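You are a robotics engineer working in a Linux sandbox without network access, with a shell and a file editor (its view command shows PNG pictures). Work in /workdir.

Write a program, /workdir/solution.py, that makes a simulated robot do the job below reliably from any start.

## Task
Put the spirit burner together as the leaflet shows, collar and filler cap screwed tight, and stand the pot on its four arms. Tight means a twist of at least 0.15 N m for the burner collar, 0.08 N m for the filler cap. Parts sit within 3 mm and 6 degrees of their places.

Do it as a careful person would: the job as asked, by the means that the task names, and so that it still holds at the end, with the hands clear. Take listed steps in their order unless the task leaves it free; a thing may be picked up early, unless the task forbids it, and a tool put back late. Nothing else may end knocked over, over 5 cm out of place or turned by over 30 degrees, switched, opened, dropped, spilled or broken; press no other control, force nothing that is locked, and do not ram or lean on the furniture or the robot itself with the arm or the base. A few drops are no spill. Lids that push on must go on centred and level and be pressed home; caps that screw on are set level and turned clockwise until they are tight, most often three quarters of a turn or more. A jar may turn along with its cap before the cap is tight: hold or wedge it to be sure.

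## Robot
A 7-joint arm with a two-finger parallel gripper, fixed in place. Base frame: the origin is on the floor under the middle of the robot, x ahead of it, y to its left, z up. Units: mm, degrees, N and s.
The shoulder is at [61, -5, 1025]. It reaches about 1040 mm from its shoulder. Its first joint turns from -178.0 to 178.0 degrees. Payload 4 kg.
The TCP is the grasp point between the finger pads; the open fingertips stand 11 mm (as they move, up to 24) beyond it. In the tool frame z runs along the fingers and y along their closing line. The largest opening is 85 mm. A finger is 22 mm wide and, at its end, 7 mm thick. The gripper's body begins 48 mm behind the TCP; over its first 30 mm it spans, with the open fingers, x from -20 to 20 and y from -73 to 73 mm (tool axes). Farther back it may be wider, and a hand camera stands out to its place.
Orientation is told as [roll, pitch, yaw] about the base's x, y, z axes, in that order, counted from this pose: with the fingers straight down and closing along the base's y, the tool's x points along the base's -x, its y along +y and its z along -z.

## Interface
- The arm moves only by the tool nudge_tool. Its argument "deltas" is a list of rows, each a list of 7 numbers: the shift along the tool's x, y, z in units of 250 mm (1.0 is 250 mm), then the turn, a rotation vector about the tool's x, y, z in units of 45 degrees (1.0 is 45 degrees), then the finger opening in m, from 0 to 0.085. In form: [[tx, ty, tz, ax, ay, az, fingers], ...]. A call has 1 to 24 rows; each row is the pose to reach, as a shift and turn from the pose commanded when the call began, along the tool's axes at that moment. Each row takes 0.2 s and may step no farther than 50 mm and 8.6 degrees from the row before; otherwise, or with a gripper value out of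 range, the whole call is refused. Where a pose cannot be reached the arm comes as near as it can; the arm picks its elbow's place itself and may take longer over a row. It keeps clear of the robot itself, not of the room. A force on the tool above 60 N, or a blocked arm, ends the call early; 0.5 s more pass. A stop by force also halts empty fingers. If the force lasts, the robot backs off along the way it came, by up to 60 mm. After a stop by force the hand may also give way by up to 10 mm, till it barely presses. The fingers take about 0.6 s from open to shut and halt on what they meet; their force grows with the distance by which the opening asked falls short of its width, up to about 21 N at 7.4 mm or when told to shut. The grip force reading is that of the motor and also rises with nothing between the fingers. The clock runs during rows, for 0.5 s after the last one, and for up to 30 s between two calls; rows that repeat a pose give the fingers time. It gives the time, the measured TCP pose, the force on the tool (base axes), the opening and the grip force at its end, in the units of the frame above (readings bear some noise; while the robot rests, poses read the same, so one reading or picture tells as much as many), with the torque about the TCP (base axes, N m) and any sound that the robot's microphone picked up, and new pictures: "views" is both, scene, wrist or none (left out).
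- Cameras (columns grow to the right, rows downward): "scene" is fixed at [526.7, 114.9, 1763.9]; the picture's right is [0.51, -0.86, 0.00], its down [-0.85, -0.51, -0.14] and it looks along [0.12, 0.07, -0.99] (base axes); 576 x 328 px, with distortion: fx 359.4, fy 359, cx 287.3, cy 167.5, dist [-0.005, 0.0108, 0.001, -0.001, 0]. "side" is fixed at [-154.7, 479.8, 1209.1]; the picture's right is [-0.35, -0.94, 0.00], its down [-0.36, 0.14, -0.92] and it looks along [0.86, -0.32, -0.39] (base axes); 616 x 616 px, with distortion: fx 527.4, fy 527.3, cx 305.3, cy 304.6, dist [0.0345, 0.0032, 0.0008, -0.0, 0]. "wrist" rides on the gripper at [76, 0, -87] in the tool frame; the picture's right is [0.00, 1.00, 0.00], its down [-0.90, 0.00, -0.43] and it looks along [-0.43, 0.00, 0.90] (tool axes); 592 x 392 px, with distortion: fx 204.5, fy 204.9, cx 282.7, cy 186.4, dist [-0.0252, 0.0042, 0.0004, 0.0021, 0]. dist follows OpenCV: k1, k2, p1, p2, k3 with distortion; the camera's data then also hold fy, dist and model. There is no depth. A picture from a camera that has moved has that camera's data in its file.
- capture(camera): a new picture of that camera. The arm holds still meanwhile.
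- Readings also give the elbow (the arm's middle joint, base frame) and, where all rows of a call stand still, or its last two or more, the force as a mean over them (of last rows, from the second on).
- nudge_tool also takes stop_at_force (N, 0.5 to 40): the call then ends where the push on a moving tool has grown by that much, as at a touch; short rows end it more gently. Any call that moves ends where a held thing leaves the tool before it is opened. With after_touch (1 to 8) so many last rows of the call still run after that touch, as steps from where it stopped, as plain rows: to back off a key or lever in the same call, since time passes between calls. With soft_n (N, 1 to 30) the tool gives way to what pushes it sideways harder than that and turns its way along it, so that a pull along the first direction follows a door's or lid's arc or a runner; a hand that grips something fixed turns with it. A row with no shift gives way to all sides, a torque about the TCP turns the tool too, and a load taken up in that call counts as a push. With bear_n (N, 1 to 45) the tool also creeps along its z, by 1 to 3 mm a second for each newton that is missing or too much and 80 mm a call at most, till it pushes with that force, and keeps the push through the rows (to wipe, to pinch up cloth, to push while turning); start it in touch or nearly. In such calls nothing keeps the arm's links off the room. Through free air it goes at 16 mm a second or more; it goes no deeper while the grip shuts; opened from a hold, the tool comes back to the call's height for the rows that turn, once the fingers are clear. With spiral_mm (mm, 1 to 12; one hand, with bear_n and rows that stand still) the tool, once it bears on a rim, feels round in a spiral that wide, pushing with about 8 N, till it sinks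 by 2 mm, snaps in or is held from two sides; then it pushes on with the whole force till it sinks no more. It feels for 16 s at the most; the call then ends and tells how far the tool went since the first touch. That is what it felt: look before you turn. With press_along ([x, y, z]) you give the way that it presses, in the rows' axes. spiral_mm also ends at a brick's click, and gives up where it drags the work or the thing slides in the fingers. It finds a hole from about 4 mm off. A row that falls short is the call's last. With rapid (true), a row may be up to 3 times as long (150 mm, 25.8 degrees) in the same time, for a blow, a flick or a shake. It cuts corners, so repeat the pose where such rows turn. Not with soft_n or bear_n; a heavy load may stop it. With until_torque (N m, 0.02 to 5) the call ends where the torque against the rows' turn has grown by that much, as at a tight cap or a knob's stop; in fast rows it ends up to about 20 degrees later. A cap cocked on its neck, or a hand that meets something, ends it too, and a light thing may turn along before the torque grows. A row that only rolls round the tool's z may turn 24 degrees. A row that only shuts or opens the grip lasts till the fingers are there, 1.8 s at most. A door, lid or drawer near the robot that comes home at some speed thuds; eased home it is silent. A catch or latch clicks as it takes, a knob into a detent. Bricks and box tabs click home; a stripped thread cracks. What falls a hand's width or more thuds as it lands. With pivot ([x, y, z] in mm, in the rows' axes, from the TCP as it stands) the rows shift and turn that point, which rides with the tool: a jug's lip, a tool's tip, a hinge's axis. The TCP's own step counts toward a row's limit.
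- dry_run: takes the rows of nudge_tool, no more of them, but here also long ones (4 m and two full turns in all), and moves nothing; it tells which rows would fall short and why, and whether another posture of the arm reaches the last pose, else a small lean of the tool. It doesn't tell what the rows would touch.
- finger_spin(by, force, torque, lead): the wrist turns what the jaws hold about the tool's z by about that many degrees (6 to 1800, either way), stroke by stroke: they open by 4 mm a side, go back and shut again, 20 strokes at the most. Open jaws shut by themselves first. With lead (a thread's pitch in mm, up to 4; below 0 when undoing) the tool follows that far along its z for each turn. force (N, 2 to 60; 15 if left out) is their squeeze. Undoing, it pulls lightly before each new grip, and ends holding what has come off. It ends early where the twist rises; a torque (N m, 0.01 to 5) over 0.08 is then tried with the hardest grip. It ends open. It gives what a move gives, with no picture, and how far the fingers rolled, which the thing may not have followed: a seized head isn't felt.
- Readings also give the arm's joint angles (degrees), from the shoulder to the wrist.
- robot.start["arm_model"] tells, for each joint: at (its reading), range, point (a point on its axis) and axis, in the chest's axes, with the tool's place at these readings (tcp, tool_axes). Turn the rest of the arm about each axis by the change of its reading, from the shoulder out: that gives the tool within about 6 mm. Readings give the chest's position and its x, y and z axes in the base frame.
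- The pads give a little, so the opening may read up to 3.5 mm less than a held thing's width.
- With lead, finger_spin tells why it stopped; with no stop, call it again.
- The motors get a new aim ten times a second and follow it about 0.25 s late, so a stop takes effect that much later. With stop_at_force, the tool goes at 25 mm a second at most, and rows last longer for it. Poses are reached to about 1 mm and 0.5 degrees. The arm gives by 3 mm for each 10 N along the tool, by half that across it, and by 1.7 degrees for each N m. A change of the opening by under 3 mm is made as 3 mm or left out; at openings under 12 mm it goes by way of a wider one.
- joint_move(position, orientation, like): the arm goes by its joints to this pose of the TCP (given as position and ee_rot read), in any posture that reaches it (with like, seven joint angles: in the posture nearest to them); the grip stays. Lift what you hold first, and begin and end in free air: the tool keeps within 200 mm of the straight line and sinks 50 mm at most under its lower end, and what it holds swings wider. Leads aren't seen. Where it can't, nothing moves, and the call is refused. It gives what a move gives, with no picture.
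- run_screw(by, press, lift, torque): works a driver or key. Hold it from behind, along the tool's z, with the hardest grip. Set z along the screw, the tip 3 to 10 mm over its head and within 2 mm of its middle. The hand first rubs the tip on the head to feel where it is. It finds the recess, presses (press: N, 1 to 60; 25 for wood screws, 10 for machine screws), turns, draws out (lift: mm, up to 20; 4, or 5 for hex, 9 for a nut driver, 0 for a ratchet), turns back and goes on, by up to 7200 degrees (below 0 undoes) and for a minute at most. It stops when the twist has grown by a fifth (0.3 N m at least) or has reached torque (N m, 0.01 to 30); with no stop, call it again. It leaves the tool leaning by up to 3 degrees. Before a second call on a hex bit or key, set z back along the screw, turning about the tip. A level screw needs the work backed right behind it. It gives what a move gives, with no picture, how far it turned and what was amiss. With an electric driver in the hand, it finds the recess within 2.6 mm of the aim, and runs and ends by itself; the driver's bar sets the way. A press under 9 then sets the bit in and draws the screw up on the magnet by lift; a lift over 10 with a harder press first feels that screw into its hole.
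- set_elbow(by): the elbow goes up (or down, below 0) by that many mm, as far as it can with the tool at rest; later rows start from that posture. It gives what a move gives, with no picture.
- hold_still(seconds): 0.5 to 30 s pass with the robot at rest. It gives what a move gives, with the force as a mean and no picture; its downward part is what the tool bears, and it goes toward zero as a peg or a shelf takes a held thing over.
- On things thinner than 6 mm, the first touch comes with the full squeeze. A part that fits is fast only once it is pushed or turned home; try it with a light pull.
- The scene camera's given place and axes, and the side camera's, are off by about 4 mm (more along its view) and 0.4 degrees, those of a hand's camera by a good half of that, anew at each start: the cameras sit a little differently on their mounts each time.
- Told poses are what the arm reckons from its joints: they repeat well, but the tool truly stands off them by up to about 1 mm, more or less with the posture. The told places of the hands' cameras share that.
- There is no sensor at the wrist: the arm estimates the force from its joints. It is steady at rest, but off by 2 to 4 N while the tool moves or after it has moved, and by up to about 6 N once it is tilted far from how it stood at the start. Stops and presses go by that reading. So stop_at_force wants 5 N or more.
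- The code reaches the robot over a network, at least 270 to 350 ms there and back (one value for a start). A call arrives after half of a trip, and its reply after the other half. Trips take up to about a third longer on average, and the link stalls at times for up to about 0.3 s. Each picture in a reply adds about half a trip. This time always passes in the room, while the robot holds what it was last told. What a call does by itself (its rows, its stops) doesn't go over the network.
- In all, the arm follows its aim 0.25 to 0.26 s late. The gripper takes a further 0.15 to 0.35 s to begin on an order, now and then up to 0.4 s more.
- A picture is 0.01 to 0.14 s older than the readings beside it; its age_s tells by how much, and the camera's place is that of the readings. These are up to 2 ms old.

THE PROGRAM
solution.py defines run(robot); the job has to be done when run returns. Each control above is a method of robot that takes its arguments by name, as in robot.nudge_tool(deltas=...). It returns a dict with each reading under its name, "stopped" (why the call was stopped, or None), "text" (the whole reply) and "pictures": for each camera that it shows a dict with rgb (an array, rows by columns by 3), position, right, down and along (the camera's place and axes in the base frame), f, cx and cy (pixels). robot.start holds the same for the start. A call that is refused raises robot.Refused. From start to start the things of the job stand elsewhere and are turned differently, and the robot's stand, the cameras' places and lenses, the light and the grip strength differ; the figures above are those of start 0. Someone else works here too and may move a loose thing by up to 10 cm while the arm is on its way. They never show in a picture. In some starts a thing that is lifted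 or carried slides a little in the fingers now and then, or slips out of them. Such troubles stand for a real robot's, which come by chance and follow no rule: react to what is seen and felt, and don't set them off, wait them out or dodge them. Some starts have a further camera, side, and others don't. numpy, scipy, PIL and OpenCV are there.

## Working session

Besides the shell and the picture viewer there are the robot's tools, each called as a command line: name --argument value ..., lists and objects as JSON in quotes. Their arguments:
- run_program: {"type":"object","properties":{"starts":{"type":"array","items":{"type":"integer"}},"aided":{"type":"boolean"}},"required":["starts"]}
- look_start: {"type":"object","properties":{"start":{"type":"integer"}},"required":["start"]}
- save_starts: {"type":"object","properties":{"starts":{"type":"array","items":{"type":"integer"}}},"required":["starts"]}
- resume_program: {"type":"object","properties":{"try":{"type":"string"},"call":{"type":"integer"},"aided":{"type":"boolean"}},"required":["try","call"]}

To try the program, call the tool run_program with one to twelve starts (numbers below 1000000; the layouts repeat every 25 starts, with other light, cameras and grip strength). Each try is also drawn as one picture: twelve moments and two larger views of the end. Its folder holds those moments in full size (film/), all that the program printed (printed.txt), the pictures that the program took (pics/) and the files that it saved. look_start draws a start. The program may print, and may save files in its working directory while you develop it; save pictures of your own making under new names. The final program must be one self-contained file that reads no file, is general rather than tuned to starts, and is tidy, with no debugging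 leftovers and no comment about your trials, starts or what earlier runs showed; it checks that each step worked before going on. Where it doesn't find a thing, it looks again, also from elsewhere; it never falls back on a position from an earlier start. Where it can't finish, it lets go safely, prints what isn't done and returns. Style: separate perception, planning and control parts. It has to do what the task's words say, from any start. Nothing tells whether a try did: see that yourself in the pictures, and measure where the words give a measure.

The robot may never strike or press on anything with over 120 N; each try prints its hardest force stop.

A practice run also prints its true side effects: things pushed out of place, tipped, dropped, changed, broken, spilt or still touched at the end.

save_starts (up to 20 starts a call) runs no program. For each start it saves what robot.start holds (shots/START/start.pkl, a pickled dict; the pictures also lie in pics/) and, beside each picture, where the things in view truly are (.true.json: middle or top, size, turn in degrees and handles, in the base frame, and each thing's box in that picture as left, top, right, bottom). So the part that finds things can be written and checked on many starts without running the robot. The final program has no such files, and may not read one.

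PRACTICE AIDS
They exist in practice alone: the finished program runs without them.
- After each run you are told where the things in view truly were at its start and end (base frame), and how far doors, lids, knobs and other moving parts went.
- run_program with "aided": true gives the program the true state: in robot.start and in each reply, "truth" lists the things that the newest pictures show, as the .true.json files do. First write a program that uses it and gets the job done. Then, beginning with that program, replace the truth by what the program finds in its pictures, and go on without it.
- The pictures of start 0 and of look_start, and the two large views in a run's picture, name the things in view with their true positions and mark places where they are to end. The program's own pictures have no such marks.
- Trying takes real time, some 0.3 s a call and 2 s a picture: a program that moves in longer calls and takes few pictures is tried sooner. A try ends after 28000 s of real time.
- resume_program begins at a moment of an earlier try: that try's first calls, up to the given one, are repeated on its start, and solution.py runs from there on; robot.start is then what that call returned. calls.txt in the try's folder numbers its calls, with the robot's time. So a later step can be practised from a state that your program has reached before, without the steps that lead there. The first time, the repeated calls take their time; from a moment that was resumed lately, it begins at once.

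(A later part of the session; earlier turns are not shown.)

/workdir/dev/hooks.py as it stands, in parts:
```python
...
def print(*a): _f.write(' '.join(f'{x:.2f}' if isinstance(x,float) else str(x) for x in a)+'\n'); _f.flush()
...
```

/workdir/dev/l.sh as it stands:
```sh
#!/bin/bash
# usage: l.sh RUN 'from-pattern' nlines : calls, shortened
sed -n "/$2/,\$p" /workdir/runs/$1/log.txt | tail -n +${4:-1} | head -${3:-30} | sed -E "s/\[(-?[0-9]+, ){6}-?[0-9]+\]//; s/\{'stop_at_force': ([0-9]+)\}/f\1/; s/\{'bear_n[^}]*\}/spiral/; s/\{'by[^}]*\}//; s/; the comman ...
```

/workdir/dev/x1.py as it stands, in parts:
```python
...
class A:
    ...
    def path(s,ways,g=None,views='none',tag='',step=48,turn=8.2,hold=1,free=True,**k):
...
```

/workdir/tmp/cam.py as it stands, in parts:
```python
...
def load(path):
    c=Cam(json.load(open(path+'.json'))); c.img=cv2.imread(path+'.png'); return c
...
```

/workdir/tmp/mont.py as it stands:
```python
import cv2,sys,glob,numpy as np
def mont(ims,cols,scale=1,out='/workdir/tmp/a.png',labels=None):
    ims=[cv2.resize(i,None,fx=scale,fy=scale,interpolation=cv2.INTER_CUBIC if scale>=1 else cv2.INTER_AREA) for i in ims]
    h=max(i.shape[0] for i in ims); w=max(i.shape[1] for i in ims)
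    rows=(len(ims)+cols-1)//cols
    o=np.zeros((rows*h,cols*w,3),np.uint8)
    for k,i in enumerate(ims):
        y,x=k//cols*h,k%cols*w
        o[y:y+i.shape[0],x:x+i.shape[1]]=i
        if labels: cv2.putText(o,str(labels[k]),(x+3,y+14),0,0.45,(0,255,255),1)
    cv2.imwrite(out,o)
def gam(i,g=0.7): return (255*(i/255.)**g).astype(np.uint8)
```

```bash
cd /workdir; dev/l.sh 019_start125 '===== filler cap' 42 | cut -c1-200
```

```text
===== filler cap
 #97 342s 4 [567.8 384.1 801.0] [-.2 -.1 150.2] F [.3 -1.1 -1.9] [-.08 .33 -.04] w 85.10 .10 pic43
 #98 345s 13 [558.0 421.9 801.2] [.1 -.2 -120.0] F [-1.1 -1.2 -.7] [-.03 .13 -.32] w 85.10 .00 pic44
 #99 348s 7 [712.7 358.9 785.7] [6.3 13.3 -119.2] F [-1.4 -.8 -.4] [.04 .24 -.08] w 85.10 .00 pic45
 FOUND filler cap err [-.3 -.4 -.8] tilt 0/0 .93 .82
 grip seat [-3.75 . 31.05] 157.50 21 35
 #100 352s 3 [674.3 415.8 800.0] [.0 22.3 -119.5] F [-2.9 -2.6 .1] [.11 .07 -.13] w 35.30 .10 pic46
 still [-.02 .13 . ] .88
 #101 354s 9 f8 [681.5 428.4 766.2] [.1 22.3 -119.4] F [-1.8 -2.2 -.2] [.06 .06 -.02] w 35.30 .00 
 #102 356s 3 [681.6 428.3 766.5] [.1 22.3 -119.4] F [-1.63 -2.27 -.27] [.09 .07 .0] w 20.40 42.10 
 #103 358s 5 [681.5 428.6 796.6] [.1 22.4 -119.4] F [-1.7 -2.5 -1.4] [.35 .21 -.28] w 20.40 41.90 
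 #104 361s 9 [645.2 235.0 822.3] [-.2 22.5 -134.2] F [-2.2 -1.5 -.1] [.12 .02 -.08] w 20.40 42.10 pic47
 hand truth err [-. .1 -.7] tilt 0/0
 tank moved [-.05 .14 . ] .31 .57
 #105 363s 4 f7 [645.7 235.2 814.3] [-.2 22.4 -134.2] F [-1.0 -2.4 .7] [.14 .46 -.01] w 20.40 42.00 
 #106 365s 11 f7 [646.2 235.5 809.6] [-.2 22.4 -134.2] F [-.4 -2.4 -.2] [.32 .22 -.02] w 20.40 42.00 STOP stopped in row 9 force; the commanded pose now lies on the row's line as far along a
 down [.48 .28 6.39]
 #107 373s 3 spiral [640.9 239.4 803.8] [.3 23.1 -134.1] F [-1.63 -2.35 7.46] [-.08 .57 -.1] w 20.70 41.90 STOP stopped in row 3: it sank and bears again or is held from two sides the tool w
 SPIRAL [-5.79 -.24 .69]
 #108 375s 3 [640.9 239.4 803.8] [.3 23.2 -134.1] F [-.54 -.9 1.12] [-.07 .57 -.09] w 30.00 .20 
 #109 377s 5 [631.1 229.1 837.7] [.3 23.2 -134.1] F [-2.7 -1.5 .8] [-.04 .08 -.18] w 30.00 .00 
 #110 380s 9 [651.2 241.7 838.0] [-.1 .1 -84.1] F [-1.3 -.6 -1.4] [-.06 .22 -.31] w 33.30 .20 pic48
 tank moved [-.41 -.41 . ] .03 .55
 #111 383s 8 f8 [650.7 241.4 805.0] [.0 .1 -84.2] F [-1.7 -.7 -.4] [-.04 -.24 -.19] w 33.30 .00 
 #112 390s finge 0 [643.6 246.5 805.7] [-.4 -.3 175.9] F [-1.94 -2.23 -.8] [-.1 .08 -.19] w 31.10 .00 fingers rolled: 100.0 strokes: 2
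 #113 394s 14 [651.1 240.8 804.8] [.2 -.3 -84.0] F [-1.4 .6 .0] [-.38 .01 -.22] w 31.10 .20 
 #114 402s finge 0 [642.7 245.3 805.5] [.0 .0 176.0] F [-1.52 -.4 -1.55] [-.12 .04 -.17] w 31.60 .20 fingers rolled: 100.0 strokes: 2
 #115 406s 14 [651.2 240.9 804.0] [.3 .2 -84.1] F [-2.0 -.9 .1] [-.09 -.17 -.22] w 31.60 .00 
 #116 414s finge 0 [644.3 244.9 804.8] [-.5 .1 175.9] F [-1.51 -.85 -1.13] [-.05 .26 -.11] w 31.60 .10 fingers rolled: 100.0 strokes: 2
 #117 417s 14 [651.1 241.3 803.6] [.1 .3 -84.2] F [-2.6 -1.4 .1] [-.09 -.17 -.24] w 31.60 .00 
 #118 426s finge 0 [644.5 244.9 804.9] [-.3 .1 176.0] F [-1.28 -.88 -.85] [-.09 .01 -.15] w 31.10 .10 fingers rolled: 100.0 strokes: 2
 #119 429s 14 [651.1 240.9 802.7] [.2 .2 -84.2] F [-.6 .0 .4] [-.23 .3 -.15] w 31.10 .00 
 #120 437s finge 0 [644.9 244.5 803.4] [-.1 .1 175.9] F [-1.5 -.69 -.51] [.14 -.09 -.14] w 31.10 .10 fingers rolled: 100.0 strokes: 2
 #121 441s 14 [650.6 241.3 803.5] [-.1 .0 -84.2] F [-1.8 -1.7 -.1] [-.01 -.02 -.17] w 31.10 .00 
 #122 449s finge 0 [645.2 244.7 803.7] [-.4 -.2 175.9] F [-2.06 -.31 -2.03] [.04 -.03 -.28] w 31.60 .10 fingers rolled: 100.0 strokes: 2
 #123 452s 14 [650.6 240.8 802.3] [.0 .0 -84.1] F [-.7 -1.2 -.7] [.04 .13 -.12] w 31.60 .10 
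 #124 460s finge 0 [645.0 245.0 803.1] [-.2 -.1 175.6] F [-1.12 -1.53 -1.18] [.16 .08 -.25] w 31.60 .10 fingers rolled: 100.0 strokes: 2
 #125 464s 14 [651.3 241.0 801.6] [.2 .1 -83.8] F [-1.4 -.3 .5] [-.08 .22 -.13] w 31.60 .10 
 #126 472s finge 0 [645.0 245.0 802.4] [-.1 .0 176.2] F [-1.51 -.84 -1.0] [-.16 .03 -.03] w 31.10 .10 fingers rolled: 100.0 strokes: 2
 #127 476s 14 [650.7 241.6 801.6] [-.1 .0 -84.0] F [-1.6 -1.3 -1.2] [-.02 .14 -.42] w 31.60 .00 
 #128 484s finge 0 [645.8 244.8 801.7] [.0 .1 175.8] F [-1.18 -1.54 -1.45] [.09 .14 -.07] w 31.10 .10 fingers rolled: 100.0 strokes: 2
 #129 488s 14 [650.2 240.7 801.5] [.1 .5 -83.9] F [-2.0 -1.9 -.9] [.07 .09 -.17] w 31.10 .00 
```

View /workdir/runs/019_start125/film.png

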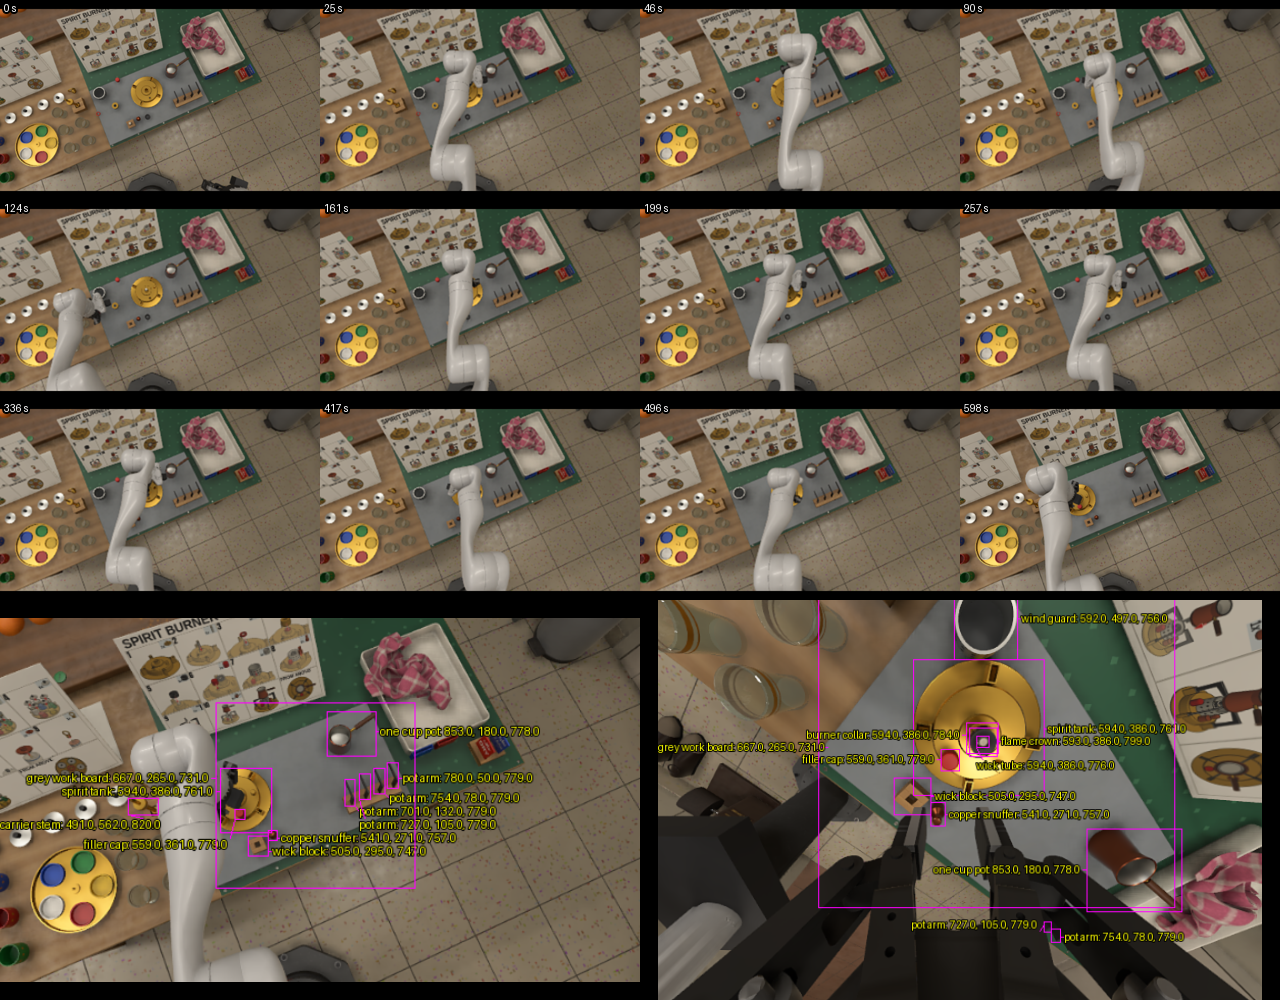

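```bash
cd /workdir; grep -E 'tank moved|SITS|tight|=====' runs/019_start125/log.txt | tr -s ' ' | tr '\n' ';' | cut -c1-1800; echo; dev/l.sh 019_start125 'does not sit' 40 | grep -v 'pic[0-9]*$' | cut -c1-200
```

```text
 tank moved [0.07 0.19 0. ] -0.02 0.77;===== wick tube; tank moved [0.19 0.02 0. ] -0.01 0.79; tank moved [-0.06 -0.04 -0. ] 0.04 0.76; SITS [ 1.32 0.23 -0.35] 2.70 0.75;===== fibre seal; tank moved [ 0.03 0.17 -0. ] 0.00 0.81; tank moved [-0.16 -0.23 -0. ] -0.02 0.78; SITS [ 0.55 0.9 -0.38] 0.12 0.80;===== burner collar; tank moved [-0.21 -0.07 -0. ] 0.05 0.74; tight after 11; tank moved [-0.45 0.11 -0. ] 0.57 0.53; SITS [-0.15 -0.02 -0.29] 0.19 0.68;===== flame crown; tank moved [-0.06 0.32 -0. ] 0.07 0.59; tank moved [ 0.06 -0.25 -0. ] -0.08 0.53; SITS [-0.79 0.24 -0.35] 0.07 0.82;===== filler cap; tank moved [-0.05 0.14 0. ] 0.31 0.57; tank moved [-0.41 -0.41 0. ] 0.03 0.55; tight after 11; tank moved [ 1.43 -0.94 0. ] 0.37 0.55; SITS [-2.05 0.1 -1.01] 2.92 0.32;===== filler cap; tank moved [0.27 0.31 0. ] -0.22 0.59;===== filler cap; tank moved [-0.01 0.71 -0. ] 0.36 0.19;

filler cap: it does not sit right
===== filler cap
 #137 524s 5 [626.9 152.3 866.8] [.0 .2 179.8] F [-2.3 -.3 -1.6] [-.32 .04 -.14] w 84.80 .00 
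 tank moved [.27 .31 . ] -.22 .59
 stock: cap err [-14.1 -1.5 -17. ] tilt 50/0 !!! MISSING []
===== filler cap
 FOUND filler cap err [-.6 -.9 -2.7] tilt 2/0 .55 .52
 grip seat [ . . 31.8] 180.00 21 35
 still [.29 .5 . ] .81
 #150 569s 8 f8 [647.8 243.1 798.1] [1.9 1.3 -138.6] F [-1.4 -1.3 .2] [-.15 .02 -.27] w 35.30 .10 
 #151 571s 3 [647.5 243.5 798.3] [1.8 1.4 -138.5] F [-2.1 -.95 .62] [-.07 .03 -.31] w 20.70 41.90 
 #152 573s 5 [646.8 243.5 827.9] [1.8 1.0 -138.5] F [-1.3 -.2 -9.1] [-.01 .27 -.12] w 20.70 41.90 
 hand truth err [-.4 -.4 -2. ] tilt 0/13
 tank moved [-.01 .71 -. ] .36 .19
Stopped: the tank is no longer to be seen. Not done: filler cap wind guard copper snuffer pot arm 1 pot arm 2 pot arm 3 pot arm 4 pot
 #156 587s 2 [682.2 271.4 967.0] [-.2 -.4 -116.7] F [-1.06 -1.61 -10.66] [-.12 .11 -.32] w 20.70 42.10 
 hand truth err [ .1 -. -3.2] tilt 0/0
 #158 591s 9 f8 [558.2 360.9 797.7] [.4 .3 -90.0] F [.2 -.3 -7.4] [-.2 .18 -.17] w 20.70 41.60 STOP stopped in row 3 force; the commanded pose now lies on the row's line as far along as the 
 #159 594s 3 [557.9 360.8 797.1] [-.1 .2 -89.9] F [-1.18 -.94 -2.05] [.04 -.06 -.22] w 31.10 .70 
 #160 595s 5 [557.2 360.6 830.3] [-.1 .2 -89.9] F [-2.1 -.6 -.9] [.13 -.04 -.4] w 31.10 .00 
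 #161 598s 7 [557.9 360.7 930.5] [-.1 .1 -89.9] F [-1.0 -1.9 .6] [.07 .29 -.02] w 31.10 .00 
real 1628
```

```bash
cd /workdir; dev/l.sh 019_start130 '===== pot$' 70 | grep -v 'pic[0-9]*$' | cut -c1-200
```

```text
===== pot
 FOUND pot err [-.8 .9 .1] tilt 0/0 .49 .73
 grip seat [20.1 . 47.55] 160.00 55 63
 still [ .28 -.22 . ] .74
 #259 899s 15 f8 [804.3 169.1 811.0] [.2 -20.0 58.0] F [-.3 -2.9 -1.5] [.29 .2 .16] w 63.20 .20 STOP stopped in row 12 force; the commanded pose now lies on the row's line as far along as th
pot: the fingers met something
===== pot
 #260 902s 7 [793.0 152.3 863.2] [.1 -20.0 58.1] F [.4 -2.3 -3.2] [.43 .15 .15] w 63.20 .10 
 #261 907s 24 [684.9 -66.2 950.0] [-.4 2.4 -132.4] F [-.6 -.7 .3] [.08 .06 -.01] w 85.30 .00 
 tank moved [-. .24 . ] -.16 .75
 stock: MISSING []
===== pot
 FOUND pot err [-1. .4 .1] tilt 0/0 .51 .74
 grip seat [ 9.45 . 51.12] 162.00 55 69
 still [-.02 -.03 . ] .73
 #274 958s 14 f8 [802.1 165.9 789.5] [.0 -18.0 68.9] F [-.5 -.5 -3.4] [.09 .08 .2] w 69.40 .00 
 #275 961s 3 [802.1 165.7 789.1] [.0 -18.1 68.9] F [.27 -.41 -2.82] [.07 .25 .2] w 52.40 27.50 
 #276 963s 5 [801.9 165.9 818.8] [.0 -18.0 68.9] F [1.0 -.2 -2.8] [.14 .36 .12] w 52.40 27.70 
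 #277 968s 24 [598.8 236.2 926.5] [3.9 -14.1 -135.1] F [1.2 -4.1 -.5] [.51 .21 -.09] w 52.40 27.80 
 hand truth err [1.7 1.6 .2] tilt 0/0
 tank moved [-.37 .01 -. ] .03 .77
 #279 972s 4 f7 [579.6 242.1 890.0] [-.1 -18.2 -120.1] F [.8 -1.5 .1] [.28 .15 -.14] w 52.40 27.90 
 #280 975s 12 f7 [579.5 242.1 876.6] [.1 -18.1 -120.2] F [-.8 -3.6 3.3] [.4 .05 -.17] w 52.70 26.90 
 down [ .43 -.2 -.89]
 #281 977s 3 [579.7 242.0 874.5] [.1 -18.1 -120.2] F [-.23 -2.74 1.82] [.21 .15 .01] w 62.90 .10 
 #282 980s 8 [588.3 258.4 933.5] [.1 -18.1 -120.2] F [1.1 -2.8 .0] [.37 .29 -.13] w 62.90 .00 
 tank moved [ .11 .33 -. ] -.13 .78
 SITS [ .54 -2.88 .01] 2.49 .80
pot: it does not sit right
===== pot
 #285 986s 2 [569.1 145.6 971.5] [-.2 .0 -60.0] F [.35 -3.15 -.9] [.35 .31 .0] w 84.70 .10 
 tank moved [ .37 -.12 . ] .03 .69
 stock: MISSING ['pot']
===== pot
 tank moved [ .47 -.34 . ] -.04 .68
```

```bash
cd /workdir; for s in 128 133; do echo; dev/l.sh 019_start$s '===== pot arm 1' 26 1 170 | grep -v 'w 8[45].*pic[0-9]*$'; done
```

```text
===== pot arm 1
 FOUND pot arm 1 err [-.1 -1.1 -.3] tilt 4/3 1.00 .71
 grip seat [ 2.2 . 76.96] 178.00 4 18
 #198 713s 13 [627.4 99.6 852.0] [-.1 1.5 45.0] F [-.1 -.9 .3] [-.04 .02 .04] w 17.60 .00 pic88
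 still [-.26 -.31 -. ] .91
 #199 716s 8 f8 [625.5 99.3 819.3] [.0 1.6 45.0] F [-1.2 .2 1.5] [-.11 .0 .08] w 17.60 .20 
 #200 717s 3 [625.6 99.3 819.7] [-.1 1.5 45.0] F [-1.17 .26 1.56] [-.12 -.01 .08] w 3.90 39.90 
 #201 719s 5 [625.9 99.5 849.6] [-.1 1.6 45.0] F [.3 -.9 -.5] [-.01 .19 .03] w 3.90 40.40 
 #202 724s 20 [627.9 343.4 862.7] [-.1 -2.3 175.0] F [-1.12 -.33 -.43] [-.03 .01 .06] w 3.90 39.80 pic89
 hand truth err [ . -.7 .4] tilt 0/1
 tank moved [ .15 -.26 -. ] .04 .75
 #203 726s 4 f7 [628.0 343.1 854.9] [-.1 -2.3 174.9] F [-1.1 .0 .4] [-.06 .03 .15] w 3.90 40.10 
 #204 731s 21 f7 [628.0 343.4 828.3] [.0 -2.3 174.9] F [-.8 -.7 3.7] [-.19 .28 .04] w 3.90 40.00 
 down [-.25 .17 .78]
 #205 734s 3 [627.9 343.3 828.3] [.0 -2.3 174.9] F [.19 .02 -.3] [-.13 .22 .04] w 14.00 .10 
 #206 736s 5 [628.6 343.3 858.1] [-.1 -2.3 174.9] F [-.5 .5 -1.1] [-.19 -.04 -.05] w 14.00 .10 
 tank moved [.43 .13 . ] .13 .73
 SITS [-.72 -.84 -.23] 2.22 .66
===== pot arm 2

===== pot arm 1
 FOUND pot arm 1 err [ .2 -.7 .7] tilt 3/3 1.00 .82
 grip seat [ 2.2 . 76.96] 178.00 4 18
 #191 674s 13 [627.0 100.0 852.2] [.1 1.2 44.8] F [.8 -.2 -.4] [.03 .2 -.27] w 17.90 .00 pic77
 still [-.78 -.68 -. ] .92
 #192 677s 8 f8 [626.3 99.6 820.5] [.0 1.2 44.8] F [-.9 -.2 .3] [-.05 -.26 -.07] w 17.90 .10 
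 #193 679s 3 [626.3 99.6 820.8] [.0 1.2 44.8] F [-1.01 -.4 .48] [-.02 -.27 -.07] w 4.00 19.50 
 #194 681s 5 [626.7 99.1 850.5] [.0 1.2 44.8] F [.2 .0 .0] [.03 -.07 -.27] w 4.00 19.50 
 #195 686s 20 [606.8 342.7 863.8] [.1 -1.9 180.0] F [.6 .07 -1.32] [-.04 -.09 -.24] w 4.00 19.90 pic78
 hand truth err [-.5 -.4 8. ] tilt 0/3 !!!
 tank moved [ .05 -.38 -. ] -.09 .83
 #196 688s 4 f7 [607.3 342.4 855.2] [.1 -2.0 179.9] F [.1 -.5 -1.1] [.03 .0 -.14] w 4.00 19.00 
 #197 692s 21 f7 [607.4 342.5 835.4] [.1 -2.0 179.9] F [.1 -.2 .2] [.05 .05 .05] w 4.00 19.90 STOP stopped in row 18 force; the commanded pose now lies on the row's line 
 down [-.23 .05 6.6 ]
 #198 694s 3 [607.4 342.5 835.4] [.1 -2.0 179.9] F [.37 -.17 .05] [.05 -.01 .05] w 14.10 .00 
 #199 696s 5 [608.7 342.3 867.7] [.1 -2.0 179.9] F [-.3 -.8 -.1] [.15 -.04 -.03] w 14.10 .10 
 tank moved [.38 .04 . ] -.16 .81
 SITS [-1.14 -.5 -.5 ] 1.96 .78
===== pot arm 2
```

```bash
cd /workdir; dev/l.sh 019_start134 '===== pot arm 4' 46 1 190 | grep -v 'w 8[45].*pic[0-9]*$'; grep -h 'hand truth' runs/019_start134/log.txt | tail -9 | tr -s ' ' | tr '\n' ';'
```

```text
===== pot arm 4
 FOUND pot arm 4 err [ 3. -1.2 -.4] tilt 5/4 1.00 .62
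 grip seat [ . . 77.] 180.00 4 18
 #229 777s 20 [525.2 200.9 851.1] [3.3 -3.2 -108.8] F [-.4 .1 -1.3] [-.1 -.04 -.02] w 18.00 .00 pic104
 still [.01 . . ] .80
 #230 779s 8 f8 [526.2 198.3 819.1] [3.3 -3.2 -108.9] F [.1 -.1 -3.1] [-.09 -.12 -.02] w 18.00 .10 
 #231 781s 3 [526.1 198.5 819.4] [3.3 -3.1 -108.9] F [.47 .21 -2.83] [-.11 -.04 -.01] w 4.00 37.20 
 #232 783s 5 [526.1 199.2 849.1] [3.2 -3.1 -108.9] F [1.0 -.8 -3.7] [.06 .18 -.11] w 4.00 36.90 
 #233 785s 6 [541.9 276.4 864.5] [.0 .2 -89.9] F [.8 .8 2.1] [-.05 .04 .06] w 4.00 37.00 pic105
 hand truth err [-.1 -.1 .1] tilt 0/0
 tank moved [.13 .16 . ] .13 .71
 #234 787s 5 f7 [541.1 276.3 855.3] [-.2 -.4 -90.4] F [.8 -1.2 3.6] [.24 .33 .02] w 4.00 36.20 
 #235 789s 21 f7 [540.9 276.1 855.4] [-.3 -.5 -90.5] F [1.3 -.4 .5] [.02 .31 .0] w 4.00 36.50 STOP stopped in row 5 force; the commanded pose now lies on the row's line as far along as the t
 down [-.2 -1.33 27.55]
 #236 806s 3 spiral [541.5 276.2 855.0] [.1 -.4 -89.8] F [.33 -.03 5.47] [-.3 .14 .06] w 4.00 36.60 the tool went since the first touch: [.7 .0 -.4]
 SPIRAL [ .44 -.36 27.15]
 #237 808s 3 [540.4 275.9 857.6] [-.1 -.3 -90.3] F [.7 .8 -2.8] [-.17 .09 .0] w 4.00 36.90 
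 #238 809s 2 [542.1 276.6 863.4] [-.1 .2 -89.8] F [.6 -.3 -3.4] [-.08 .09 .03] w 4.00 37.00 pic106
 hand truth err [-. .1 -. ] tilt 0/0
 tank moved [ .01 -.11 . ] -.11 .72
 #239 811s 4 f7 [541.7 276.3 855.3] [.3 .1 -90.3] F [.6 .0 -2.6] [.0 .11 .17] w 4.00 36.60 
 #240 812s 21 f7 [541.7 276.4 855.1] [.3 .1 -90.3] F [.8 -.2 -1.4] [-.02 .11 .17] w 4.00 37.20 STOP stopped in row 5 force; the commanded pose now lies on the row's line as far along as the 
 down [ .16 .75 27.25]
 #241 830s 3 spiral [542.3 276.7 855.0] [.1 -.2 -90.3] F [.15 -.12 5.04] [-.24 .22 .04] w 4.00 37.60 the tool went since the first touch: [.7 .1 -.2]
 SPIRAL [ .47 .92 27.15]
 #242 831s 3 [541.1 276.8 857.4] [.0 -.1 -90.3] F [.9 1.1 -2.7] [-.29 .19 .02] w 4.00 37.00 
 #243 832s 2 [542.5 275.8 863.0] [-.1 .2 -89.9] F [.8 .6 -2.4] [-.15 .04 -.18] w 4.00 36.80 pic107
 hand truth err [ .4 .3 -.4] tilt 0/0
 tank moved [-.11 .03 . ] .02 .73
 #244 834s 4 f7 [542.2 276.0 855.3] [-.1 .1 -89.9] F [-.6 -.7 -1.1] [.04 -.11 .03] w 4.00 37.20 
 #245 836s 21 f7 [542.4 276.3 855.0] [.0 .1 -89.9] F [-.3 -.6 .2] [.02 -.11 .02] w 4.00 37.60 STOP stopped in row 5 force; the commanded pose now lies on the row's line as far along as the t
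 down [ .52 .93 27.15]
 #246 853s 3 spiral [542.3 275.6 854.7] [.5 .1 -90.6] F [.18 -.21 5.82] [-.11 .04 -.16] w 4.00 36.50 the tool went since the first touch: [-.1 -.7 -.3]
 SPIRAL [ 1.43 .84 26.85]
 #247 855s 3 [541.1 275.8 857.1] [-.2 .1 -90.1] F [.3 .9 -2.6] [-.14 .1 -.1] w 4.00 36.90 
pot arm 4: it did not go down into its place
===== pot arm 4
 #248 856s 2 [541.4 276.0 868.2] [-.1 .1 -90.1] F [-.1 -.7 -2.3] [.11 .0 .13] w 4.00 37.40 
 #249 858s 7 [636.0 159.9 852.5] [.6 -1.9 -108.3] F [.1 .2 -.8] [-.04 -.01 .11] w 4.00 36.40 pic108
 hand truth err [ .4 -.2 -.7] tilt 2/2
 #250 860s 4 f7 [636.1 160.5 844.2] [.1 -2.0 -108.2] F [.0 .6 -.7] [-.07 -.03 -.07] w 4.00 36.90 
 #251 865s 20 f7 [636.3 160.6 816.6] [.1 -2.0 -108.2] F [.5 -.2 -.4] [-.03 .01 .09] w 4.00 36.70 
 down [-.34 -.55 -2.21]
 hand truth err [ 0.6 -0.4 0.3] tilt 0/0; hand truth err [-0.4 -0.8 -0.6] tilt 0/0; hand truth err [ 0.3 -0.2 -0.1] tilt 0/0; hand truth err [-0.3 -0.1 0. ] tilt 0/1; hand truth err [-0.2 -0.8 -0.1] tilt 0/0; hand truth err [-0.1 -0.1 0.1] tilt 0/0; hand truth err [-0. 0.1 -0. ] tilt 0/0; hand truth err [ 0.4 0.3 -0.4] tilt 0/0; hand truth err [ 0.4 -0.2 -0.7] tilt 2/2;
```

View /workdir/runs/019_start134/film.png

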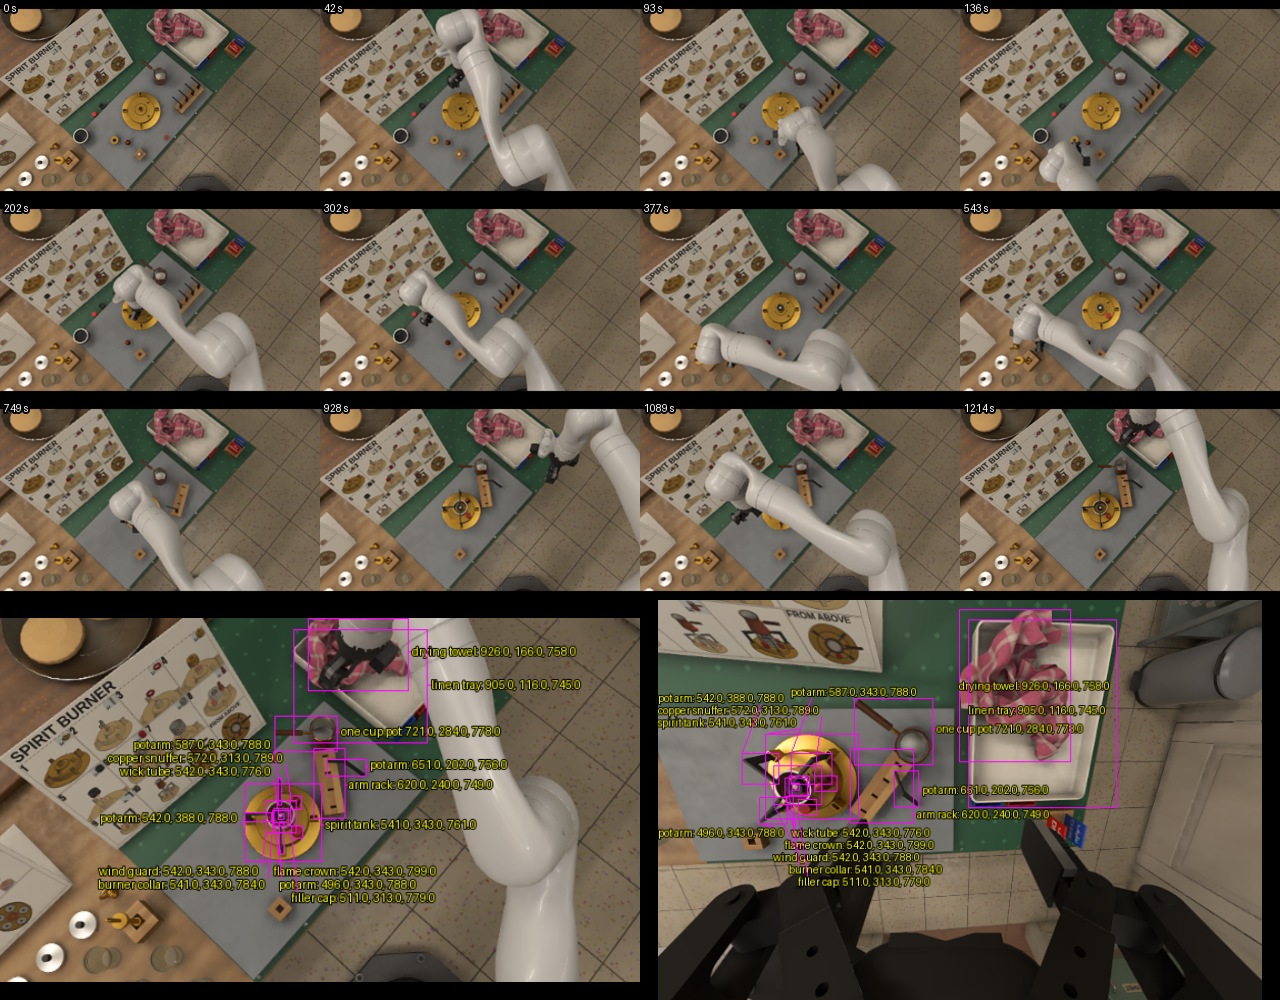

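```bash
cd /workdir; grep -E '#23[3-6] ' runs/019_start134/log.txt | cut -c1-330; cat dev/lib.py | head -50
```

```text
  #233 785s nudge 6  [541.9, 276.4, 864.5] [0.0, 0.2, -89.9] F [0.8, 0.8, 2.1] [-0.05, 0.04, 0.06] w 4.00 37.00 [19, 44, -19, 78, 15, 60, 49]  pic105
  #234 787s nudge 5 {'stop_at_force': 7} [541.1, 276.3, 855.3] [-0.2, -0.4, -90.4] F [0.8, -1.2, 3.6] [0.24, 0.33, 0.02] w 4.00 36.20 [20, 45, -19, 78, 15, 60, 48]  
  #235 789s nudge 21 {'stop_at_force': 7} [540.9, 276.1, 855.4] [-0.3, -0.5, -90.5] F [1.3, -0.4, 0.5] [0.02, 0.31, 0.0] w 4.00 36.50 [20, 45, -19, 78, 15, 60, 48] STOP stopped in row 5: the force on the tool changed by as much as was asked; the commanded pose now lies on the row's line, as far along as the tool got 
  #236 806s nudge 3 {'bear_n': 10, 'spiral_mm': 4, 'press_along': [0.008726535498373938, 0.005235764461960765, 0.9999482158335473]} [541.5, 276.2, 855.0] [0.1, -0.4, -89.8] F [0.33, -0.03, 5.47] [-0.3, 0.14, 0.06] w 4.00 36.60 [20, 45, -19, 78, 16, 60, 49]   the tool went since the first touch: [0.7, 0.0, -0.4]
import glob,pickle,sys,os,time
_src=''.join(l for f in sorted(glob.glob('/workdir/src/*.py')) for l in open(f) if not l.rstrip().endswith('# dev'))
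open(f'/workdir/tmp/built{os.getpid()}.tmp','w').write(_src); os.replace(f'/workdir/tmp/built{os.getpid()}.tmp','/workdir/tmp/built.py')
sys.path.insert(0,'/workdir/tmp')
from built import *
import built
from mont import mont,gam
np.set_printoptions(precision=2,suppress=True,linewidth=170)
R0=np.diag([-1.,1.,-1.])
def tool_of(r): return Pose(r['position'],Rotation.from_euler('xyz',r['ee_rot'],degrees=True).as_matrix()@R0)
def views_of(run,mount=None):
    mount=mount or Mount(); out=[]
    for tag,r in pickle.load(open(f'/workdir/runs/{run}/log.pkl','rb')):
        if 'wrist' in r['pictures']:
            v=View(r['pictures']['wrist'],mount,tool_of(r),r['gripper_width']); v.tag=tag; v.r=r; out.append(v)
    return out
def show(v,bodies,half=None,size=320,centre=None,others=(),g=0.75):
    c=bodies[0].middle if centre is None else centre
    half=half or bodies[0].shape.radius*1.5; uv=v.project(c); k=size/2/(half*v.scale(c))
    M=np.array([[k,0,size/2-k*uv[0]],[0,k,size/2-k*uv[1]]])
    im=gam(cv2.warpAffine(np.ascontiguousarray(v.rgb[...,::-1]),M,(size,size),flags=cv2.INTER_CUBIC),g)
    for b in bodies:
        for u in visible_edges(v,b,others).pixels@M[:,:2].T+M[:,2]: cv2.circle(im,tuple(np.round(u*8).astype(int)),7,(255,40,0),-1,cv2.LINE_AA,3)
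    return im
```

```bash
cd /workdir/tmp; cat mont.py; cat > v1.py <<'E'
import sys; sys.path.insert(0,'/workdir/dev')
from lib import *
L=pickle.load(open('/workdir/runs/019_start134/log.pkl','rb'))
ims=[gam(np.ascontiguousarray(L[i][1]['pictures']['wrist']['rgb'][...,::-1]),0.6) for i in (104,105)]
cv2.imwrite('a.png',np.hstack(ims))
for i in (104,105): print([(t['name'],t['centre'],t.get('yaw'),t.get('tilt')) for t in L[i][1]['truth'] if 'arm' in t['name'] or 'tank' in t['name']])
E
python3 v1.py
```

```text
import cv2,sys,glob,numpy as np
def mont(ims,cols,scale=1,out='/workdir/tmp/a.png',labels=None):
    ims=[cv2.resize(i,None,fx=scale,fy=scale,interpolation=cv2.INTER_CUBIC if scale>=1 else cv2.INTER_AREA) for i in ims]
    h=max(i.shape[0] for i in ims); w=max(i.shape[1] for i in ims)
    rows=(len(ims)+cols-1)//cols
    o=np.zeros((rows*h,cols*w,3),np.uint8)
    for k,i in enumerate(ims):
        y,x=k//cols*h,k%cols*w
        o[y:y+i.shape[0],x:x+i.shape[1]]=i
        if labels: cv2.putText(o,str(labels[k]),(x+3,y+14),0,0.45,(0,255,255),1)
    cv2.imwrite(out,o)
def gam(i,g=0.7): return (255*(i/255.)**g).astype(np.uint8)
[('spirit tank', [541.0, 343.0, 761.0], -45.0, 0), ('pot arm', [531.0, 216.0, 779.0], -109.0, 4), ('pot arm', [496.0, 343.0, 788.0], 180.0, 2), ('pot arm', [542.0, 388.0, 788.0], 90.0, 2), ('pot arm', [586.0, 343.0, 788.0], 0.0, 2), ('arm rack', [578.0, 177.0, 749.0], -19.0, 0)]
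[('spirit tank', [541.0, 343.0, 761.0], -45.0, 0), ('pot arm', [542.0, 297.0, 825.0], -90.0, 0), ('pot arm', [496.0, 343.0, 788.0], 180.0, 2), ('pot arm', [542.0, 388.0, 788.0], 90.0, 2), ('pot arm', [586.0, 343.0, 788.0], 0.0, 2), ('arm rack', [597.0, 276.0, 780.0], 0.0, 6)]
```

View /workdir/tmp/a.png

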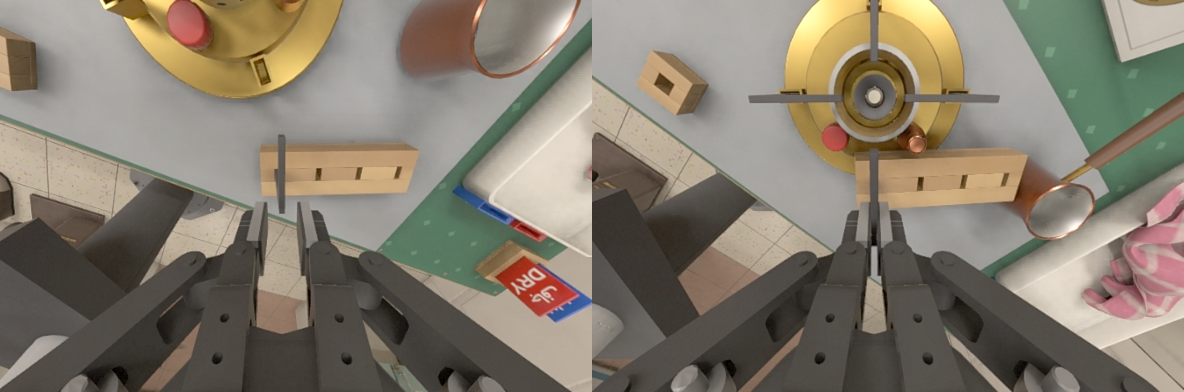

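```bash
cd /workdir; dev/l.sh 019_start137 '===== fibre seal' 75 1 175 | grep -v 'w 8[45].*pic[0-9]*$' | grep -v 'tank moved' | cut -c1-175; for s in 131 135 137; do grep -B3 -m1 '^[a-z].*left the tool' runs/019_start$s/log.txt | grep '#' | cut -c1-110; done
```

```text
===== fibre seal
 FOUND fibre seal err [-.2 .2 -.1] tilt 62/62 .71 .82
 grip board [10.93 . 21.62] 105.00 21 35
 #34 114s 21 [392.0 575.4 791.1] [.0 -13.0 134.8] F [1.2 -.8 -1.0] [.17 .29 .05] w 35.60 .10 pic25
 still [-.38 .06 . ] .87
 #35 117s 9 f8 [386.7 582.0 757.4] [-.1 -13.0 134.9] F [.5 -.3 -.2] [.11 .15 .16] w 35.60 .10 
 #36 119s 3 [386.8 582.1 757.7] [-.1 -13.0 134.9] F [.5 -.23 -.17] [.1 .15 .16] w 19.60 27.90 
 #37 121s 5 [387.2 582.2 787.7] [-.1 -13.0 134.9] F [.3 -1.3 -.1] [.31 .17 .04] w 19.60 27.40 
 #38 123s 6 [473.4 585.1 791.7] [.1 -40.0 119.9] F [.2 -1.9 -1.1] [.59 .37 -.24] w 19.60 27.70 pic26
 hand truth err [.1 .7 .8] tilt 35/35
 #39 125s 8 f8 [473.5 585.4 783.0] [.1 -39.9 119.9] F [1.0 -.9 -.5] [.54 .32 -.07] w .00 23.50 STOP stopped in row 4: the held thing left the tool 
 #40 127s 3 [473.5 585.4 782.9] [.2 -39.9 119.9] F [.52 -.76 -.27] [.5 .25 -.1] w 29.90 .10 
 #41 128s 5 [485.1 565.3 810.1] [.2 -39.9 119.9] F [.6 -.2 -.8] [.23 .16 .06] w 29.90 .00 
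===== fibre seal
 FOUND fibre seal err [ 3.2 -1.5 6.4] tilt 2/0 !!! .33 .56
 grip seat [-.14 . 24.6 ] 176.00 21 35
 #45 141s 4 [477.1 578.1 793.9] [-.1 2.1 -109.7] F [2.0 -.6 -.3] [.23 .54 .19] w 34.70 .00 pic30
 still [ .12 .12 -. ] .38
 #46 143s 7 f8 [477.9 578.9 767.8] [-.1 2.1 -109.7] F [1.3 .2 .3] [.23 .36 -.02] w 34.70 .00 
 #47 145s 3 [477.9 578.8 767.7] [-.1 2.1 -109.8] F [1.36 .19 .34] [.23 .36 -.03] w .00 22.60 
fibre seal: the fingers did not close on it
===== fibre seal
 #48 147s 3 [477.9 578.8 767.7] [-.1 2.1 -109.8] F [1.39 .19 .37] [.23 .37 -.03] w 14.00 .00 
 #49 149s 8 [477.1 577.1 828.2] [-.1 2.1 -109.7] F [-.2 .2 -.4] [.0 .16 -.05] w 14.00 .10 
 stock: MISSING []
===== fibre seal
 FOUND fibre seal err [-.5 .3 .3] tilt 0/0 .84 .79
 grip seat [ . . 24.6] 180.00 21 35
 #61 196s 6 [474.8 581.0 786.8] [.1 -.2 179.5] F [1.8 -.8 .0] [.17 .41 .27] w 34.70 .10 pic42
 still [-.25 -.07 . ] .96
 #62 198s 7 f8 [474.7 581.7 761.6] [.1 -.2 179.5] F [.5 -.1 .4] [.33 .23 .24] w 34.70 .10 
 #63 200s 7 f6 [475.0 582.3 760.4] [-.1 .0 179.0] F [-1.1 -.3 5.8] [.16 .18 .21] w 34.70 .70 
 #64 203s 3 [475.9 581.1 761.7] [-.1 .2 179.1] F [-.46 -2.25 7.13] [.26 .29 .23] w 21.20 27.90 
 #65 205s 5 [474.7 581.1 786.0] [-.1 .0 179.2] F [1.7 -.9 .4] [.37 .36 .18] w 21.20 28.10 
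fibre seal: it could not be lifted
===== fibre seal
 #66 207s 8 [474.5 581.5 846.1] [-1.5 1.2 179.1] F [-.1 -.2 -.5] [.07 .16 .01] w 21.20 27.20 
 #67 209s 3 [453.7 573.0 786.7] [-.1 .1 -180.0] F [.5 -.3 -.9] [.03 .15 .2] w 20.70 27.80 pic43
 hand truth err [.2 . 1.6] tilt 0/0
 #68 211s 8 f8 [453.2 573.0 767.3] [.0 .1 -179.9] F [.1 -.1 1.3] [.26 .01 .19] w 20.70 27.70 
 #69 214s 7 f7 [453.2 573.0 761.5] [.0 .1 -179.9] F [.1 -1.2 .1] [.4 .22 .14] w 20.70 27.10 
 #70 216s 3 [453.2 573.0 761.5] [.0 .1 -179.9] F [.03 -1.21 -.02] [.39 .21 .15] w 30.80 .00 
 #71 217s 4 [453.1 573.0 788.4] [-.1 .1 -179.9] F [.9 -1.3 .0] [.32 .35 .24] w 30.80 .00 
 stock: MISSING []
===== fibre seal
  #188 668s nudge 8 {'stop_at_force': 8} [697.3, -41.4, 819.4] [0.1, -3.9, -135.3] F [-1.6, -1.8, -1.1] [0.42,
  #189 669s nudge 3  [697.3, -41.5, 819.5] [0.1, -3.9, -135.3] F [-1.77, -1.76, -0.94] [0.4, -0.2, 0.1] w 3.80
  #190 671s nudge 5  [697.5, -41.7, 849.6] [0.1, -3.9, -135.3] F [-1.2, 0.1, -1.1] [0.12, -0.14, -0.13] w 0.00
  #154 583s nudge 3  [511.1, 366.9, 780.5] [-0.1, 0.3, 149.5] F [0.1, -0.28, 1.39] [-0.23, -0.07, 0.12] w 58.1
  #155 584s nudge 5  [510.7, 366.7, 810.2] [-0.1, 0.3, 149.5] F [-1.9, 0.5, -1.7] [-0.34, -0.31, 0.11] w 58.10
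  #156 587s nudge 9  [590.7, 236.0, 887.1] [0.0, -0.2, 136.1] F [-0.7, 0.7, 0.5] [-0.18, -0.02, 0.04] w 0.00 2
  #161 563s nudge 3  [571.1, 552.2, 764.2] [-0.2, -9.9, 23.5] F [0.81, -0.77, 0.31] [0.26, 0.28, 0.1] w 27.10 
  #162 565s nudge 5  [570.7, 553.0, 794.0] [-0.1, -9.9, 23.5] F [0.6, 0.0, 0.4] [0.15, 0.33, 0.12] w 27.10 27.
  #163 567s nudge 14  [577.8, 514.3, 857.4] [0.5, -8.8, 5.9] F [1.0, -0.3, 0.6] [0.14, 0.2, 0.01] w 0.00 14.60
```

```bash
cd /workdir; for r in runs/019_start*; do echo -n "${r##*_start}: "; sed -n '/===== pot$/,$p' $r/log.txt | grep -E 'FOUND|grip|hand truth|SITS' | head -4 | tr -s ' ' | sed 's/\b0\././g; s/tilt.*//' | tr '\n' ';'; echo; done; echo; for r in runs/019_start*; do echo -n "${r##*_start}: "; grep 'tank moved' $r/log.txt | awk '{printf "%s ", $NF}' | sed 's/0\.//g' | cut -c1-100; echo; done
```

```text
125: 
126:  FOUND pot err [ 1.5 -.3 .3] ; grip seat [ . . 53.57] 180.00 55 69; hand truth err [.9 1.5 .5] ; SITS [.45 .51 .12] .32 .75;
128:  FOUND pot err [ .4 -.4 -.2] ; grip seat [ . . 53.57] 180.00 55 69; hand truth err [ .5 -1.2 .7] ; SITS [-.54 .73 -.4 ] .71 .73;
129:  FOUND pot err [ .1 -.6 . ] ; grip seat [ . . 53.57] 180.00 55 69; hand truth err [.2 .2 .9] ; SITS [ .6 -.58 -.93] .26 .78;
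130:  FOUND pot err [-.8 .9 .1] ; grip seat [20.1 . 47.55] 160.00 55 63; FOUND pot err [-1. .4 .1] ; grip seat [ 9.45 . 51.12] 162.00 55 69;
131:  FOUND pot err [ .2 -.5 -.2] ; grip seat [-6.96 . 53.08] 172.00 55 69; hand truth err [ 1. -.2 -.3] ; SITS [ .52 .82 -.11] .45 .80;
133:  FOUND pot err [ 1.1 -1.5 .6] ; grip seat [ . . 53.57] 180.00 55 69; hand truth err [ .9 -.8 2.4] ; SITS [ .07 .75 -.25] .39 .80;
134: 
135:  FOUND pot err [-.7 . .4] ; grip seat [-8.68 . 52.81] 170.00 55 69; hand truth err [-1.8 -.7 1.8] ; SITS [ .29 -.01 -.4 ] 1.40 .71;
137:  FOUND pot err [.9 .1 .4] ; grip seat [-3.49 . 53.44] 176.00 55 69; hand truth err [.1 1.1 .6] ; SITS [.22 .18 .17] .38 .83;
138:  FOUND pot err [-.8 -.3 .1] ; grip seat [-13.78 . 51.63] 164.00 55 69; hand truth err [-.2 -.4 .9] ; SITS [ .6 1.01 -.23] .85 .81;
142:  FOUND pot err [ .7 -.6 -.2] ; grip seat [ . . 53.57] 180.00 55 69; hand truth err [ .1 -.8 .7] ; SITS [ .24 .17 -.27] .30 .76;

125: 77 79 76 81 78 74 53 59 53 57 55 55 59 19 

126: 76 79 77 75 80 78 80 81 78 75 80 76 75 78 70 76 82 76 85 79 78 80 76 75 75 77 

128: 69 71 73 69 70 74 77 71 70 73 74 70 74 74 73 69 75 73 71 76 75 78 73 68 73 81 72 

129: 75 79 72 76 76 79 78 79 81 79 78 77 83 80 81 74 81 73 84 78 78 76 79 73 75 76 

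130: 76 79 69 82 79 76 74 79 78 75 76 81 72 85 75 84 77 82 77 83 64 80 76 75 77 78 69 68 65 63 67 66 

131: 81 80 74 82 76 82 80 79 78 81 82 87 79 85 76 78 84 82 83 80 84 80 79 76 75 80 

133: 78 83 78 79 74 77 78 79 73 77 73 84 78 77 73 83 81 77 85 79 78 82 77 79 80 79 75 80 

134: 81 81 76 81 79 81 83 84 80 82 81 81 79 80 84 83 79 79 86 78 83 79 71 72 73 77 80 77 77 81 79 79 79 7

135: 82 84 82 82 82 82 80 86 84 88 82 84 83 84 81 90 79 89 78 85 81 84 82 81 79 84 80 

137: 81 86 83 79 81 83 83 86 76 80 82 87 81 80 82 84 85 77 77 86 79 82 81 81 79 80 77 76 82 

138: 81 83 78 82 81 82 70 86 84 78 78 79 78 79 84 85 76 81 78 82 81 80 80 81 81 

142: 73 76 75 79 76 74 71 81 66 75 69 78 77 76 78 80 78 72 76 75 76 73 75 73 77 74 
```

```bash
cd /workdir; cat runs/*/log.txt 2>/dev/null | grep -E '^  #' | sed -E 's/.*\[(-?[0-9]+, ){6}-?[0-9]+\]//; s/pic[0-9]+//; s/-?[0-9]+(\.[0-9]+)?/N/g; s/ +/ /g' | cut -c1-230 | sort | uniq -c | sort -rn | head -24; grep -h -A1 "stop_at_force': 6" runs/019_*/log.txt | grep '#' | awk '{print $8,$9,$10,$15,$16,$17,$(NF>32?32:1)}' | head -12
```

```text
   7837  
    521  fingers rolled: N strokes: N
    151  stops so far: N, the hardest at N N
     94  STOP stopped in row N: the force on the tool changed by as much as was asked; the commanded pose now lies on the row's line, as far along as the tool got 
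     53  STOP the twist at the wrist rose to the torque asked for fingers rolled: N strokes: N stopped: the twist at the wrist rose to the torque asked for
     28  #N capture 
     20  #N dry_run every row is in reach
     19  the tool went since the first touch: [N, N, N]
     11  STOP stopped in row N: it sank and bears again, or is held from two sides; the commanded pose is now the measured one the tool went since the first touch: [N, N, N]
     10  STOP stopped in row N: the torque grew by the amount asked; the commanded pose is now the measured one stops so far: N, the hardest at N N
      6  STOP stopped in row N: the held thing left the tool; the commanded pose is now the measured one 
      6  STOP stopped in row N: the force on the tool changed by as much as was asked; the commanded pose now lies on the row's line, as far along as the tool got stops so far: N, the hardest at N N
      2  STOP the twist at the wrist rose to the torque asked for stops so far: N, the hardest at N N fingers rolled: N strokes: N stopped: the twist at the wrist rose to the torque asked for
      1  stops so far: N, the hardest at N N fingers rolled: N strokes: N
      1  out of reach, approached as far as the arm can: row N (row N: the arm is stretched; short by N mm and N degrees)
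      1  out of reach, approached as far as the arm can: row N (row N: joint N, N at its end (N is at the shoulder); short by N mm and N degrees)
      1  out of reach, approached as far as the arm can: row N (row N: joint N at its end (N is at the shoulder); short by N mm and N degrees)
      1  heard: thud
      1  STOP stopped in row N: the force on the tool passed its limit at N N (the readings are from after the stop); the commanded pose is now the measured one stops so far: N, the hardest at N N
457.8, 759.8] [-0.3, -2.5, -0.1] [0.05, in
[-0.3, -0.1, 134.2] [0.18, 0.03, -0.05] #38
448.6, 760.3] [0.0, -3.3, 1.2] [0.49, in
[0.0, 0.2, -104.4] [0.3, 0.33, 0.0] #49
255.7, 760.1] [-0.1, 0.2, 1.0] [-0.14, in
[-0.1, 0.2, -153.0] [-0.13, -0.03, 0.11] #49
278.6, 759.9] [0.1, 0.2, -1.3] [0.03, in
[0.0, -0.1, -131.5] [0.01, 0.07, 0.06] #37
139.8, 760.2] [0.2, -2.0, 2.1] [0.22, in
[0.2, 0.0, 164.1] [0.17, 0.2, 0.03] #37
237.5, 759.9] [0.0, 0.4, 0.6] [0.11, in
[0.0, 0.2, -107.0] [-0.01, 0.04, -0.07] #37
```

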